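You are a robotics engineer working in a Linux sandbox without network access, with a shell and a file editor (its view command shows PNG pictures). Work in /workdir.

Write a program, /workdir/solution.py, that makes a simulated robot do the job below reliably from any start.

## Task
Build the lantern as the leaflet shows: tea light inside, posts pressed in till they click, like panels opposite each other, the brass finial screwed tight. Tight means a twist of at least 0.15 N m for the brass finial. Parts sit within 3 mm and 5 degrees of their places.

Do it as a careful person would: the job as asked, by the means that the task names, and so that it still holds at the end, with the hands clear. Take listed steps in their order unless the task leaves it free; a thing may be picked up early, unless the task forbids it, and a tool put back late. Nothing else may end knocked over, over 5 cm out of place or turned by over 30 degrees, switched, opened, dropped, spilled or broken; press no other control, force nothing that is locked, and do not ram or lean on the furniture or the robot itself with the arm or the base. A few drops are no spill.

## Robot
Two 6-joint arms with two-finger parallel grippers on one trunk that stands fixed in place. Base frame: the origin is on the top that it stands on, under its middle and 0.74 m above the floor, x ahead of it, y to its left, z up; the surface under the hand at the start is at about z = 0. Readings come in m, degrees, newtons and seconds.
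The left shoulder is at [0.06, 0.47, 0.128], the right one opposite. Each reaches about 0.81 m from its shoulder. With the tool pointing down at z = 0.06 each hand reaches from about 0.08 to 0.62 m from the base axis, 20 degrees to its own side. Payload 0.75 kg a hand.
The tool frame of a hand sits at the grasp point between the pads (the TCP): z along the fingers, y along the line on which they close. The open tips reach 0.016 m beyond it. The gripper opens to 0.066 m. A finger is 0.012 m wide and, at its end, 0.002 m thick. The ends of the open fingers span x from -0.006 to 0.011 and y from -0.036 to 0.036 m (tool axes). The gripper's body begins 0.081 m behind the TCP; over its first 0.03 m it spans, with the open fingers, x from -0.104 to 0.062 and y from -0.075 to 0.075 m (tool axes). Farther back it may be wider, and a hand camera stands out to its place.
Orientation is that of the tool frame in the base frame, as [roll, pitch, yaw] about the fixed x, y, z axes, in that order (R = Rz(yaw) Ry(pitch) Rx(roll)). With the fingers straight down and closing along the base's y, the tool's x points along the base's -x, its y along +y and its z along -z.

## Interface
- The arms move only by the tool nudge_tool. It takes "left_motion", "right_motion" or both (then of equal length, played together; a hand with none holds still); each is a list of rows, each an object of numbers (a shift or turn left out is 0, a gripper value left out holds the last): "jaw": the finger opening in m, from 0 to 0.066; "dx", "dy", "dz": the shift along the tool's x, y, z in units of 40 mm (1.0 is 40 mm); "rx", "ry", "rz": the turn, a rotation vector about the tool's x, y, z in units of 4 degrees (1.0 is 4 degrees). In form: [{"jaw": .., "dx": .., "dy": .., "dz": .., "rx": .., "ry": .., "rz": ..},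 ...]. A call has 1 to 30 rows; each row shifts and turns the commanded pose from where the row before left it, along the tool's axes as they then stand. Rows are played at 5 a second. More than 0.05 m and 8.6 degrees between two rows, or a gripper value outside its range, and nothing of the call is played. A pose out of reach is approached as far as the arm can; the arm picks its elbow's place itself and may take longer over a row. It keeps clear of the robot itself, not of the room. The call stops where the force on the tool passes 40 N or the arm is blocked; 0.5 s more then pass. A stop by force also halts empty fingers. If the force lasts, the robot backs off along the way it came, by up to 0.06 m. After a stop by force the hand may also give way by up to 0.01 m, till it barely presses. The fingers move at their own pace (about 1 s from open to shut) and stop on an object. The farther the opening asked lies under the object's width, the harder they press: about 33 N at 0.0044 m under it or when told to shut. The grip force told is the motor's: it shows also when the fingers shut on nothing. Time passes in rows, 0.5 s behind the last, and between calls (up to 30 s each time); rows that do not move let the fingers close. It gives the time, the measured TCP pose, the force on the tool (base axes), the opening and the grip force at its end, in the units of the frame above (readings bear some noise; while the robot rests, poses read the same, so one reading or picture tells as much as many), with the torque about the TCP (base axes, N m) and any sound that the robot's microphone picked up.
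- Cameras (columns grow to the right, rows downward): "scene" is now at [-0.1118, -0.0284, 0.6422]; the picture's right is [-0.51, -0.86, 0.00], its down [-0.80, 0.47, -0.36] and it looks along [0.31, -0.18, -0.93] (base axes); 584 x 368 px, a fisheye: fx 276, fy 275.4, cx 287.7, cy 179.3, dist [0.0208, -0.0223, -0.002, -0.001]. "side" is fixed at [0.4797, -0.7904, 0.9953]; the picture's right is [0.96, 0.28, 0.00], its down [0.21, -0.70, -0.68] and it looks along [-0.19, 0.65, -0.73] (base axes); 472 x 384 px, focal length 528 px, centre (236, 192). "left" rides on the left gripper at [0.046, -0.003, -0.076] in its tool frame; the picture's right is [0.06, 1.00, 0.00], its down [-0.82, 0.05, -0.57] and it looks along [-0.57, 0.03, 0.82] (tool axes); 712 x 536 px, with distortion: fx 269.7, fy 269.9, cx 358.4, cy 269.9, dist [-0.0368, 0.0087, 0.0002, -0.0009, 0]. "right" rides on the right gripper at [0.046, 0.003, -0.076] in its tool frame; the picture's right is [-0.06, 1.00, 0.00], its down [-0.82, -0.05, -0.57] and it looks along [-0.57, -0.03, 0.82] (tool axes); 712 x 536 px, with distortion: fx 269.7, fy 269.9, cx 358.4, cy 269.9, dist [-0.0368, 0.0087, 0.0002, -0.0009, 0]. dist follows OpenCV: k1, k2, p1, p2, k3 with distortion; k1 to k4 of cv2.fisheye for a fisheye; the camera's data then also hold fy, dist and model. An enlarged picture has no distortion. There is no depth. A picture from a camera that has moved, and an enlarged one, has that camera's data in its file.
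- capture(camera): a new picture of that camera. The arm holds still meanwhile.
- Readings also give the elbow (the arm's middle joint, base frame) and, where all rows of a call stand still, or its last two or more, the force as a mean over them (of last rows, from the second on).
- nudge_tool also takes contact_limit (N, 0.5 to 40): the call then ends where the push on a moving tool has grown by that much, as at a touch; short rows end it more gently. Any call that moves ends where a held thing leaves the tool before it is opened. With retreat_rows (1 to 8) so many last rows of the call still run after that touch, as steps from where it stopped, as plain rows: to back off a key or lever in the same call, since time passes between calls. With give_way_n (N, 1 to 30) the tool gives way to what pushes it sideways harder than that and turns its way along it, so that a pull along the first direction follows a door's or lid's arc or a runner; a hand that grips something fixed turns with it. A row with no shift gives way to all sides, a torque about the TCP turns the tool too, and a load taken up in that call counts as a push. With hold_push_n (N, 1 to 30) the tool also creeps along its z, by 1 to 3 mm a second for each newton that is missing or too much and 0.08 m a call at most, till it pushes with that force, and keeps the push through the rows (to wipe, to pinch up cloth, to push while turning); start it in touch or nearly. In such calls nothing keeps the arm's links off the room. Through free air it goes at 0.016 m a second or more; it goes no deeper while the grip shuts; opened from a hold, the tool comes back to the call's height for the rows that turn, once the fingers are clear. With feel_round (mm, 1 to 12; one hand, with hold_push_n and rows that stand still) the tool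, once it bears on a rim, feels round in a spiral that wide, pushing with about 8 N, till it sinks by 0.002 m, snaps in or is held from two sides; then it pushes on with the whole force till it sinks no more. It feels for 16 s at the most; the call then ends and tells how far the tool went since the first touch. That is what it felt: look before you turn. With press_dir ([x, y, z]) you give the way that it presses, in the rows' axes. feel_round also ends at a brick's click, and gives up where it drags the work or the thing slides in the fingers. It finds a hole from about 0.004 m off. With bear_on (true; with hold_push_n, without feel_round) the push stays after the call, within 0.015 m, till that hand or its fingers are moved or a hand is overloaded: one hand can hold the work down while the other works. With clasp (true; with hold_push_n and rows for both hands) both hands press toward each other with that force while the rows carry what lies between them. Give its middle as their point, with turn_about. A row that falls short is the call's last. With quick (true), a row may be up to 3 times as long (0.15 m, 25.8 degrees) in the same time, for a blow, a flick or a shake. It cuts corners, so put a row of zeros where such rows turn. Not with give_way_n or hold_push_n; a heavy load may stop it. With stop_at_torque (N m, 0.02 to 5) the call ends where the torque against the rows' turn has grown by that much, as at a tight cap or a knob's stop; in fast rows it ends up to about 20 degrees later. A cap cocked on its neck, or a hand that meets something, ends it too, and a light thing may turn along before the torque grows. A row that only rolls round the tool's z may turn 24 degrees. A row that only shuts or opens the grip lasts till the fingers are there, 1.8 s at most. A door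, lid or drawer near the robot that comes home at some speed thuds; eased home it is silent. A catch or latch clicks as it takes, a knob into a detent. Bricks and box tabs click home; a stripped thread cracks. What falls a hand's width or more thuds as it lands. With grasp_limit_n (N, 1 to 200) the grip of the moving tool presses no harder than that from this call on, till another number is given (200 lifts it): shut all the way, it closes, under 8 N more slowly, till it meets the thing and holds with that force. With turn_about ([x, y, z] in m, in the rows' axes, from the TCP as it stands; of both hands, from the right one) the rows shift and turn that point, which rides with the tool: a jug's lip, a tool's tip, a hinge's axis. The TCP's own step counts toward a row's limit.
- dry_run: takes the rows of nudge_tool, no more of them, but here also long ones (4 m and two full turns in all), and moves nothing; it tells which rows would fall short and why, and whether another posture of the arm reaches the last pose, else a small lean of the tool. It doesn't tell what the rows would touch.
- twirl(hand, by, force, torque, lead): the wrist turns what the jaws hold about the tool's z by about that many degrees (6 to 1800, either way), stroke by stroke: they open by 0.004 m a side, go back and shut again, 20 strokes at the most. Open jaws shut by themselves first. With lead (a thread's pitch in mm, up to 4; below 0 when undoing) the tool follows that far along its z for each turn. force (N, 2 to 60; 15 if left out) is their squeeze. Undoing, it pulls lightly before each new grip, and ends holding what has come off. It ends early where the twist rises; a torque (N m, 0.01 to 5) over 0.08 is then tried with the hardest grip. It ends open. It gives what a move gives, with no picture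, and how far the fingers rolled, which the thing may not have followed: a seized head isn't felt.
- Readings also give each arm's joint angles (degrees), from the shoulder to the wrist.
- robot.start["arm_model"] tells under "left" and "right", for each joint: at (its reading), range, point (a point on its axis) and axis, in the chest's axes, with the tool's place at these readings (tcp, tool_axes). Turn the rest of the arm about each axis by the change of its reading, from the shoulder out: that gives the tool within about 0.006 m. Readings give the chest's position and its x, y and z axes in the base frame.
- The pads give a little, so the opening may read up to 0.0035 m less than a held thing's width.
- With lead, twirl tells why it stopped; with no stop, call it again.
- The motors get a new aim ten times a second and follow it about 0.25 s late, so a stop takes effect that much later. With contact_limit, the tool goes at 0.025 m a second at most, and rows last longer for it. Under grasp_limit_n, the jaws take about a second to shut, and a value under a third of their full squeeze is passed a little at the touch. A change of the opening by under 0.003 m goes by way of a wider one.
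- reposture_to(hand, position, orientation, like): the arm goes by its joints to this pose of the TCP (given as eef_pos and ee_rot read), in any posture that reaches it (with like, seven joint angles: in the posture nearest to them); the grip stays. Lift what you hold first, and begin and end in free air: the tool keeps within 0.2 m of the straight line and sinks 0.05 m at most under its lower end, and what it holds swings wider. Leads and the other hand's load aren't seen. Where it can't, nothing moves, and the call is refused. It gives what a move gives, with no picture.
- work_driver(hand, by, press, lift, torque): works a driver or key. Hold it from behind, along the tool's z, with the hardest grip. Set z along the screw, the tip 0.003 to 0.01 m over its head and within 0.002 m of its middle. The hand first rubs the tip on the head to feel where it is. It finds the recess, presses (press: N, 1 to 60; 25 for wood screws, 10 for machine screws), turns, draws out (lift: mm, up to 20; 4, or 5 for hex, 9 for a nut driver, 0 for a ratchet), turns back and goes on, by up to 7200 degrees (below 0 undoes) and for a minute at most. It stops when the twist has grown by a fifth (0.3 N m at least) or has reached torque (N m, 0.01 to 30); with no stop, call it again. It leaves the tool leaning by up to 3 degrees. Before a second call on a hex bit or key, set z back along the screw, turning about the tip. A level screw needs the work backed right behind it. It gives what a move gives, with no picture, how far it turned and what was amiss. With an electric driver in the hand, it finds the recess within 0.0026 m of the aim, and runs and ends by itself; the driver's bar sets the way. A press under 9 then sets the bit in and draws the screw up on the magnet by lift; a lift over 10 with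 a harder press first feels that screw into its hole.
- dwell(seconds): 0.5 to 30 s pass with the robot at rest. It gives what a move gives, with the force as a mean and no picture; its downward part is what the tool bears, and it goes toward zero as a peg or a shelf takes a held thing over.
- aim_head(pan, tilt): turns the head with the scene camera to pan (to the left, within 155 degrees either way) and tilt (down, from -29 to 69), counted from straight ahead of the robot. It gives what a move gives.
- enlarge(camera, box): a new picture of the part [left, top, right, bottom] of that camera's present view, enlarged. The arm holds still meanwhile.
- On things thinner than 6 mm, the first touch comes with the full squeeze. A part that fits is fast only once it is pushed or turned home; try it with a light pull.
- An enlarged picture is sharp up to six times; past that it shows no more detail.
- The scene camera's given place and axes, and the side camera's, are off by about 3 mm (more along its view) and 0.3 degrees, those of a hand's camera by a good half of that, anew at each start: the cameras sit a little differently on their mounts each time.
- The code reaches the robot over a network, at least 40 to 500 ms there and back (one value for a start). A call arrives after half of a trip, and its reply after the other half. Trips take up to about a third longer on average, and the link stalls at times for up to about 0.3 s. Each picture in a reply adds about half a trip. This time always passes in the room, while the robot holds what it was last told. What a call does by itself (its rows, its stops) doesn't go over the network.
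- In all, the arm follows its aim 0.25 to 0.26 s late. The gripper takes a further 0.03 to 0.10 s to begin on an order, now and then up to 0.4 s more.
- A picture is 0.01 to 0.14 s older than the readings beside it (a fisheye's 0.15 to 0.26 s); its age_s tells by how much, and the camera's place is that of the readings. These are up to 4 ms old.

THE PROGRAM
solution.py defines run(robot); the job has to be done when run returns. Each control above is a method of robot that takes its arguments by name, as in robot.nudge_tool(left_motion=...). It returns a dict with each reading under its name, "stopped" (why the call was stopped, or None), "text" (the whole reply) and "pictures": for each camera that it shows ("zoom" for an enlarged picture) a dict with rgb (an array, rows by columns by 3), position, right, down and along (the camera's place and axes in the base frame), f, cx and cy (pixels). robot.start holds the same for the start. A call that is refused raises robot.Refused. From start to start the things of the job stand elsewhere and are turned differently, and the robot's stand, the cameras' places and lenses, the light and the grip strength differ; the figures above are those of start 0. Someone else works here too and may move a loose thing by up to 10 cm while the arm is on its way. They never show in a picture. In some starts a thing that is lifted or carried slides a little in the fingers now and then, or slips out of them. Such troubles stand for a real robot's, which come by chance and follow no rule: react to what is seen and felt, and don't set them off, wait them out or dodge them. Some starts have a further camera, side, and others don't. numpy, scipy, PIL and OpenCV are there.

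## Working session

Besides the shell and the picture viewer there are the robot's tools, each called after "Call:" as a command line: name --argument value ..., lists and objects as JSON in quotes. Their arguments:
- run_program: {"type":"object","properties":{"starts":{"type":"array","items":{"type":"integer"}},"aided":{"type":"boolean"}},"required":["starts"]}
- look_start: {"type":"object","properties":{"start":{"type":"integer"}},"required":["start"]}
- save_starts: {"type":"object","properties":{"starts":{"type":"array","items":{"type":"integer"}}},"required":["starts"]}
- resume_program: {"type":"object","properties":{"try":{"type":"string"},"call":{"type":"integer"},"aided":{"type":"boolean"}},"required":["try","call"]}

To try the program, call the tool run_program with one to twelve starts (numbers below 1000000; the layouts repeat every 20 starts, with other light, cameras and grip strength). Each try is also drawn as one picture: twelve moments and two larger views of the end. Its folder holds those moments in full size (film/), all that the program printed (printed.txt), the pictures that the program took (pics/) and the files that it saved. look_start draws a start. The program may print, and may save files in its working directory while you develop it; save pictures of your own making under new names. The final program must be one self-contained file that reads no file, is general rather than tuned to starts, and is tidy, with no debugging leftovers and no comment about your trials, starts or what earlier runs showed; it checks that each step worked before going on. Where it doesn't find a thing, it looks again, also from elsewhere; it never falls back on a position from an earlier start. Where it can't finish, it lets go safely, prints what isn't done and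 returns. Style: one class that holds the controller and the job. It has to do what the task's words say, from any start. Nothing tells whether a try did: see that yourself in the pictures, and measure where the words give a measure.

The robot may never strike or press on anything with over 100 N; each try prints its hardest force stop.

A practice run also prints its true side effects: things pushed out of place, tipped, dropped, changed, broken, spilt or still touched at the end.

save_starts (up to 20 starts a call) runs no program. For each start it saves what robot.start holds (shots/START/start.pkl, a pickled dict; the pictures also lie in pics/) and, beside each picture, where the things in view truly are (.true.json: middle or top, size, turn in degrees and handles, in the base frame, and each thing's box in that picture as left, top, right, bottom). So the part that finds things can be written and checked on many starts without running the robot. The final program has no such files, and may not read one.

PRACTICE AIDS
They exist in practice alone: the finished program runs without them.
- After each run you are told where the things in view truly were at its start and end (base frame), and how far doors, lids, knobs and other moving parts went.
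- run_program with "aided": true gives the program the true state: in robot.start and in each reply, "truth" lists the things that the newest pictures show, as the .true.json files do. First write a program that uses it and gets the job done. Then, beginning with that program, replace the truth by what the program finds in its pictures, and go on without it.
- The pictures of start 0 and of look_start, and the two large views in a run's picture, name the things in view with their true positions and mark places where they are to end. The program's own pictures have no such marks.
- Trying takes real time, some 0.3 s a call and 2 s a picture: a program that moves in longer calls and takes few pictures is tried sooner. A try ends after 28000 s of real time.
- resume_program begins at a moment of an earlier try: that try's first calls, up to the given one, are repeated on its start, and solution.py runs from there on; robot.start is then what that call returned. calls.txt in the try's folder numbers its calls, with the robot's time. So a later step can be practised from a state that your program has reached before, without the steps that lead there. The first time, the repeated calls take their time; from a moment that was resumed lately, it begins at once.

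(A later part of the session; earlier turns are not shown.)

View /workdir/out/a.png

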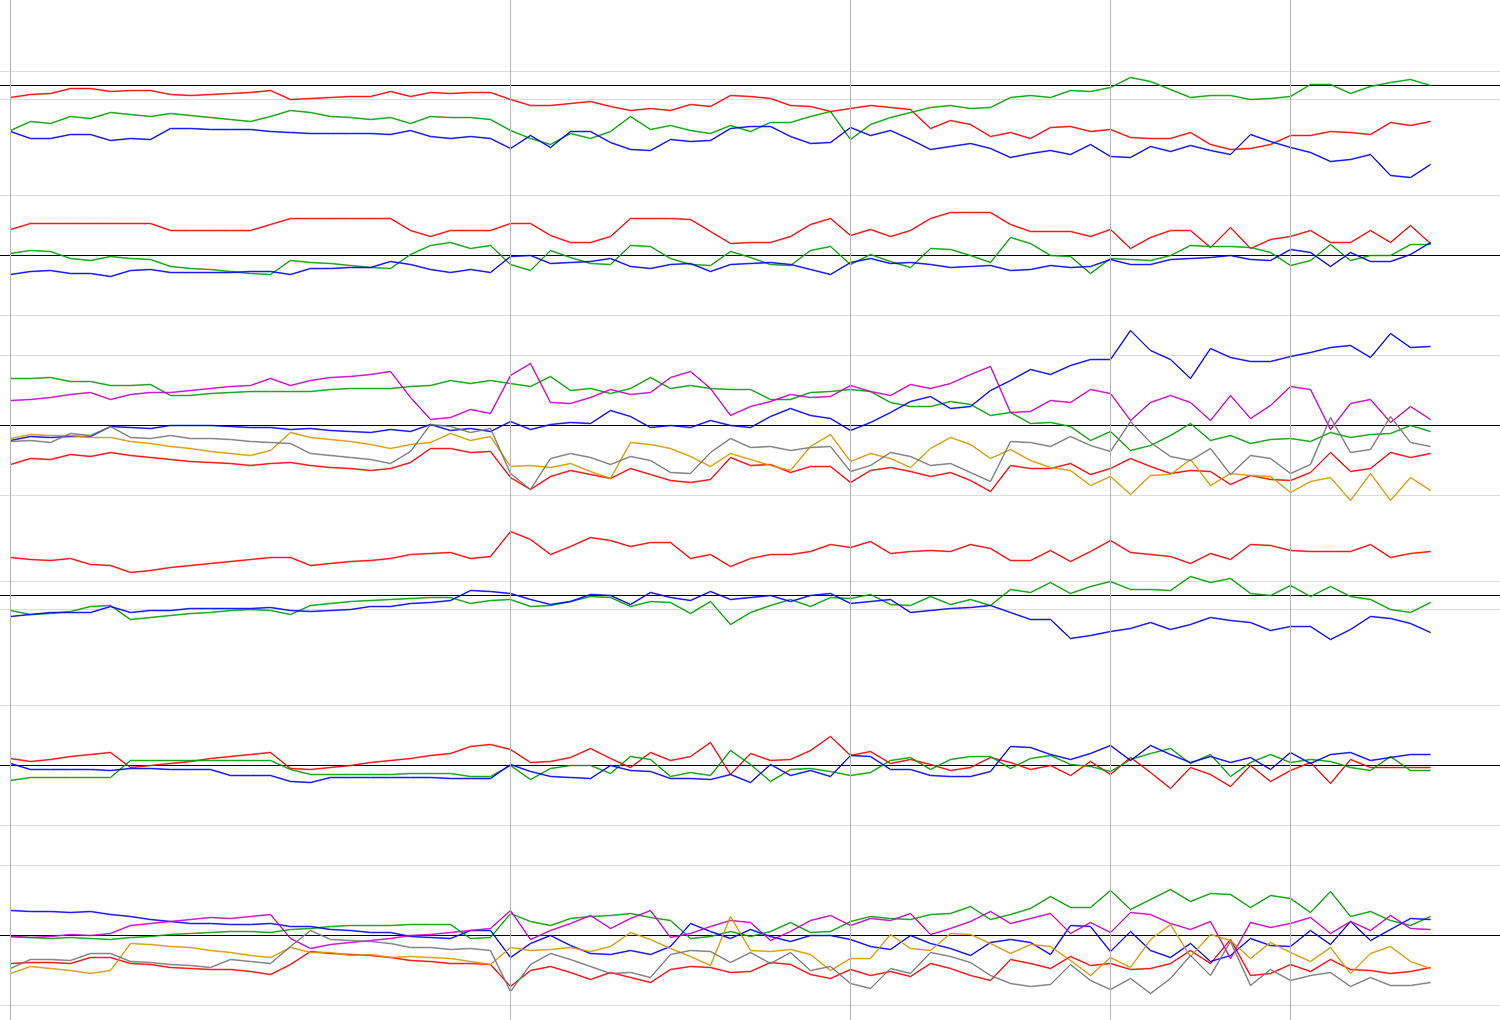

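```bash
cd /workdir; ls; wc -l src/*.py dev/*.py | tail -60; cat src/a_geom.py
```

```text
__pycache__
dev
out
pics
runs
shots
solution.py
src
start0
   261 src/a_geom.py
   260 src/b_vision.py
   367 src/c_arm.py
   125 src/d_plan.py
   134 src/f_job.py
    27 dev/devtail.py
    22 dev/dv.py
    18 dev/e1.py
    40 dev/e2.py
    34 dev/e3.py
    44 dev/e4.py
    31 dev/e5.py
    21 dev/e6.py
    18 dev/e7.py
    23 dev/e8.py
    27 dev/geo.py
    40 dev/k1.py
    11 dev/k10.py
    17 dev/k11.py
    52 dev/k2.py
    10 dev/k3.py
    24 dev/k4.py
    14 dev/k5.py
    10 dev/k6.py
    19 dev/k7.py
    18 dev/k8.py
    27 dev/k9.py
    17 dev/kin.py
    20 dev/lay.py
     9 dev/lg.py
    91 dev/loc.py
    17 dev/m1.py
    29 dev/m2.py
    30 dev/m3.py
    11 dev/m4.py
    21 dev/m5.py
    14 dev/m6.py
    13 dev/m7.py
    59 dev/meas.py
    31 dev/mock.py
    15 dev/ov.py
    34 dev/p1.py
    14 dev/t1.py
    15 dev/t2.py
    15 dev/t3.py
    11 dev/t4.py
    14 dev/truth.py
    40 dev/xlib.py
  2214 total
"""Builds the art deco lantern of the leaflet with two arms.

All places are kept in the board's frame: its origin lies on the table under the middle of the
lantern, its axes run along the grid that is printed on the mat.  That grid tells where each camera
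truly is, and so also how the arms' readings err.  Parts are found by fitting the edges of their
known shapes to the pictures.  Lengths are in metres and angles in degrees, unless said otherwise.
"""
from types import SimpleNamespace

import cv2
import numpy as np
from scipy.spatial.transform import Rotation

MM = 0.001
DEG = np.pi / 180
UP = np.array([0.0, 0.0, 1.0])
HANDS = ("left", "right")
CORNERS = ((1, -1), (-1, -1), (1, 1), (-1, 1))


# ---------------------------------------------------------------------------- poses

def pose(at=(0, 0, 0), turn=(0, 0, 0)):
    """The pose with this origin, turned by this rotation vector."""
    result = np.eye(4)
    result[:3, :3] = cv2.Rodrigues(np.array(turn, float) * DEG)[0]
    result[:3, 3] = at
    return result


def inverse(frame):
    result = np.eye(4)
    result[:3, :3] = frame[:3, :3].T
    result[:3, 3] = -frame[:3, 3] @ frame[:3, :3]
    return result


def carry(frame, points):
    """Points given in a frame, in the axes in which the frame is given."""
    return np.asarray(points) @ frame[:3, :3].T + frame[:3, 3]


def gap(start, end):
    """Shift and turn (radians) from one pose to another, along the outer axes."""
    turn = Rotation.from_matrix(end[:3, :3] @ start[:3, :3].T).as_rotvec()
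    return np.r_[end[:3, 3] - start[:3, 3], turn]


def moved(frame, step):
    """The pose after a step as gap() gives it."""
    result = pose(turn=np.asarray(step[3:]) / DEG) @ frame
    result[:3, 3] = frame[:3, 3] + step[:3]
    return result


def raised(frame, height):
    return pose(UP * height) @ frame


def turned(frame, turns):
    """The frame turned about its own z in so many even steps."""
    return [frame @ pose(turn=(0, 0, yaw)) for yaw in np.arange(turns) * 360 / turns]


def yaw_of(frame):
    return np.arctan2(frame[1, 0] - frame[0, 1], frame[0, 0] + frame[1, 1]) / DEG


def lean_of(frame):
    return np.arccos(np.clip(frame[2, 2], -1, 1)) / DEG


def unit(vectors):
    return vectors / (np.linalg.norm(vectors, axis=-1, keepdims=True) + 1e-12)


# ---------------------------------------------------------------------------- shapes, drawn in mm

def ring(z, width, sides=4, at=(0, 0), depth=None):
    angles = (np.arange(sides) + 0.5) * 2 * np.pi / sides
    radius = 0.5 / np.cos(np.pi / sides)
    return np.c_[at[0] + width * radius * np.cos(angles),
                 at[1] + (depth or width) * radius * np.sin(angles), np.full(sides, z)] * MM


def loft(low, high):
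    """The convex solid between two rings.  Its edges hold both ends and both faces' normals."""
    def ahead(points):
        return np.roll(points, -1, 0)
    sides = unit(np.cross(ahead(low) - low, high - low))
    top = np.tile(unit(np.cross(high[1] - high[0], high[2] - high[1])), (len(low), 1))
    normals = np.r_[sides, top[:1], -top[:1]]
    corners = np.r_[low, high]
    edges = np.r_[np.stack([low, ahead(low), sides, -top], 1), np.stack([high, ahead(high), sides, top], 1),
                  np.stack([low, high, sides, np.roll(sides, 1, 0)], 1)]
    return SimpleNamespace(corners=corners, edges=edges,
                           planes=np.c_[normals, -(corners @ normals.T).max(0)])


def prism(low, high, width, sides=4, at=(0, 0), top=None):
    return loft(ring(low, width, sides, at), ring(high, top or width, sides, at))


def block(xs, ys, zs):
    return loft(*[ring(z, xs[1] - xs[0], 4, (np.mean(xs), np.mean(ys)), ys[1] - ys[0]) for z in zs])


def marks(points, normal=UP, closed=True):
    """Lines that show on a face, such as the rim of a hole."""
    normals = np.tile(normal, (len(points), 1))
    return np.stack([points, np.roll(points, -1, 0), normals, normals], 1)[:None if closed else -1]


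def along_edges(edges, spacing):
    """Evenly spread points on edges, and the edge of each."""
    counts = np.maximum(np.linalg.norm(edges[:, 1] - edges[:, 0], axis=1) / spacing, 1).astype(int)
    shares = np.concatenate([(np.arange(count) + 0.5) / count for count in counts])
    edges = np.repeat(edges, counts, 0)
    return edges[:, 0] + shares[:, None] * (edges[:, 1] - edges[:, 0]), edges


def shape(solids, lines=(), spacing=2, dark=False, **facts):
    """A thing made of convex solids: points on its edges for the cameras, and a skin for clearances."""
    outline = np.concatenate([solid.edges for solid in solids])
    points, edges = along_edges(np.concatenate([outline, *lines]), spacing * MM)
    corners = np.concatenate([solid.corners for solid in solids])
    skin = np.r_[corners, along_edges(outline, 0.011)[0]]
    skin = skin[np.unique(np.round(skin / 0.004), axis=0, return_index=True)[1]]
    return SimpleNamespace(solids=solids, points=points, tangents=unit(edges[:, 1] - edges[:, 0]),
                           faces=edges[:, 2:], corners=corners, skin=skin, dark=np.full(len(points), dark), **facts)


def joined(form, other, seat):
    """A shape with another one fixed to it."""
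    added = dict(points=carry(seat, other.points), corners=carry(seat, other.corners), skin=carry(seat, other.skin),
                 tangents=other.tangents @ seat[:3, :3].T, faces=other.faces @ seat[:3, :3].T, dark=other.dark)
    return SimpleNamespace(**{**vars(form), "solids": form.solids + placed(other.solids, seat),
                              **{key: np.concatenate([getattr(form, key), more]) for key, more in added.items()}})


def placed(solids, frame):
    back = inverse(frame)
    return [SimpleNamespace(corners=carry(frame, solid.corners), planes=solid.planes @ back) for solid in solids]


def distances(points, solids):
    """How far each point lies outside each solid (below zero inside it)."""
    planes = np.concatenate([solid.planes for solid in solids])
    starts = np.cumsum([0] + [len(solid.planes) for solid in solids[:-1]])
    return np.maximum.reduceat(points @ planes[:, :3].T + planes[:, 3], starts, 1)


def in_sight(points, eye, solids):
    """Which points no solid hides from the eye."""
    if not solids or not len(points):
        return np.ones(len(points), bool)
    planes = np.concatenate([solid.planes for solid in solids])
    starts = np.cumsum([0] + [len(solid.planes) for solid in solids[:-1]])
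    here = points @ planes[:, :3].T + planes[:, 3] + 0.15 * MM
    slope = planes[:, :3] @ eye + planes[:, 3] - here
    cross = -here / np.where(abs(slope) < 1e-9, 1e-9, slope)
    enter = np.maximum.reduceat(np.where(slope < 0, np.maximum(cross, 0), 0), starts, 1)
    leave = np.minimum.reduceat(np.where(slope < 0, 1, np.minimum(cross, 1)), starts, 1)
    return (enter >= leave).all(1)


def groove_lines():
    lines = []
    for yaw in (0, 90, 180, 270):
        side = pose(turn=(0, 0, yaw))
        lines += [marks(carry(side, np.array([[8, y, 10], [8, y, 116]]) * MM), side[:3, 0], False) for y in (-2, 2)]
    return lines


def finger(opening, side):
    """The two solids of one finger in the tool's frame."""
    inner = opening / MM / 2
    rings = [ring(z, width, 4, (x, side * (inner + near + thick / 2)), thick) for z, width, x, near, thick in
             ((-80, 60, 0, 6, 24), (-35, 41, 0, 3, 22), (16, 12, 2, 0, 3))]
    return [loft(rings[0], rings[1]), loft(rings[1], rings[2])]


# ---------------------------------------------------------------------------- the kit and the robot

MAT = 9 * MM
PITCH = np.array([0.00998, 0.01])
GRID_START = np.array([0.0001, 0.005])
SOCKET = 48
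SOCKETS = [(x * SOCKET, y * SOCKET) for x, y in CORNERS]

LOW_TILTS = (15, 30, 0, 42, -15, -30, 7, 22, 36, -7, -22)

# width: between the fingers; turns: how many ways round it looks the same; grips: the fingers' tilt and the height of
# their tips on it (mm), best first; lift: how far it is raised from where it stands; rims: how high above its seat it
# may catch on something on the way down; force: what presses it home (N)
PANEL = shape([block((-43.5, 43.5), (-1.5, 1.5), (0, 104))], spacing=3, width=0.003, turns=2,
              grips=[(10, 58), (20, 70), (0, 48), (30, 78), (-10, 58), (40, 84), (-20, 70), (50, 86), (-30, 78), (-42, 84)],
              lift=0.032, rims=[0.106], force=5)
SHAPES = {
    "base": shape([prism(0, 11.7, 135.6), prism(11.7, 22.2, 124)],
                  [marks(ring(22.2, 40.2, 24))] + [marks(ring(22.2, 16.8, 4, at)) for at in SOCKETS], 3, True, turns=4),
    "tea light": shape([prism(0, 23.8, 37.7, 24), prism(23.8, 40, 9, 8, top=3)], [marks(ring(23.8, 30, 24))],
                       width=0.038, turns=24, grips=[(tilt, 15) for tilt in LOW_TILTS], lift=0.02, rims=[0.010], force=4),
    "post": shape([prism(0, 116, 16), prism(116, 121, 6.2, 12), prism(121, 124, 6.2, 12, top=2.5)], groove_lines(), 3, True,
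                  width=0.016, turns=4, grips=[(tilt, height) for height in (48, 66) for tilt in (30, 20, 40, 8, -15, -30)],
                  lift=0.032, rims=[0.010], force=15),
    "tree panel": PANEL,
    "sunburst panel": PANEL,
    "roof": shape([prism(0, 8.1, 124), prism(8.1, 22, 55.6), prism(22, 45, 7.7), prism(45, 57, 5.8, 12)],
                  [marks(ring(8.1, 7.5, 12, at)) for at in SOCKETS], 3, True,
                  width=0.056, turns=4, grips=[(tilt, 11) for tilt in LOW_TILTS], lift=0.02, rims=[0.008], force=6),
    "copper step": shape([prism(0, 12, 41.7)], [marks(ring(12, 9))], width=0.042, turns=4,
                         grips=[(tilt, 3) for tilt in LOW_TILTS], lift=0.02, rims=[0.035, 0.023], force=4),
    "black step": shape([prism(0, 12, 27.8)], [marks(ring(12, 9))], 1.5, True, width=0.028, turns=4,
                        grips=[(tilt, 3) for tilt in LOW_TILTS], lift=0.02, rims=[0.023, 0.011], force=4),
    "finial": shape([prism(0, 14.5, 23, 12), prism(14.5, 21.5, 15, 12), prism(21.5, 27.5, 8.8, 12),
                     prism(27.5, 36, 8.8, 12, top=1.5)], width=0.023, turns=24,
                    grips=[(tilt, 3) for tilt in sorted(LOW_TILTS, key=abs)], lift=0.02, rims=[0.011], force=4),
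}

# The leaflet's steps, each with the seat of its part in the frame of the base
STEPS = [(kind, pose(np.array(at) * MM, (0, 0, yaw))) for kind, at, yaw in (
    ("tea light", (0, 0, 12), 0), *[("post", (x, y, 12), 0) for x, y in SOCKETS],
    ("tree panel", (0, SOCKET, 22), 0), ("tree panel", (0, -SOCKET, 22), 0),
    ("sunburst panel", (SOCKET, 0, 22), 90), ("sunburst panel", (-SOCKET, 0, 22), 90),
    ("roof", (0, 0, 128), 0), ("copper step", (0, 0, 150), 0), ("black step", (0, 0, 162), 0), ("finial", (0, 0, 174), 0))]

BOARD = block((-100, 200), (-295, 295), (0, 9))
BOARD_SIDES = block((-100, 200), (-295, 295), (-900, 900))
HOLDER = block((-72, 27), (149, 246), (9, 29))
RACK = block((-72, 114), (-259, -151), (9, 29))
TABLE = block((-900, 900), (-900, 900), (-50, 0))
LEAFLET = loft(ring(0, 215, 4, (318, 8), 450), ring(270, 110, 4, (370, 8), 450))
TRAYS = [block((3, 265), sorted((side * 317, side * 520)), (0, 55)) for side in (1, -1)]
SHIRTS = [loft(ring(55, 220, 4, (135, y), 170), ring(125, 110, 4, (135, y), 80)) for y in (420, -420)]
SURROUNDINGS = [LEAFLET] + TRAYS + SHIRTS

PAD = np.array([0.001, 0.0, 0.009])
LENS = block((40, 61), (-9, 9), (-90, -70))
PALM = [block((-32, 31), (-76, 76), (-104, -80)), block((-33, 28), (-26, 26), (-215, -104)),
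        block((-104, -33), (-28, 28), (-136, -92))]
FINGER_SKIN = np.minimum(shape(finger(0, 1)).skin, [1, 1, 0.014])
PALM_SKIN = shape(PALM + [LENS]).skin
MAST = [prism(0, 30, 124, 8), prism(30, 600, 70, 8)]
PEDESTAL = prism(0, 170, 190, 8)

LYING = 45


def floor_at(points):
    """The height of the mat or the table under points."""
    return MAT * (distances(np.reshape(points, (-1, 3)), [BOARD_SIDES]).reshape(np.shape(points)[:-1]) < 0)


def resting(form, spot, yaw, lean):
    """The pose of a shape that leans toward a bearing, with its middle over a spot and its lowest point on the floor."""
    frame = pose(turn=(0, 0, yaw)) @ pose(turn=(0, lean, 0))
    corners = carry(frame, form.corners)
    frame[:3, 3] = spot - carry(frame, UP * 0.4 * form.corners[:, 2].max())
    frame[2, 3] = -(corners[:, 2] - floor_at(corners + frame[:3, 3])).min()
    return frame
```

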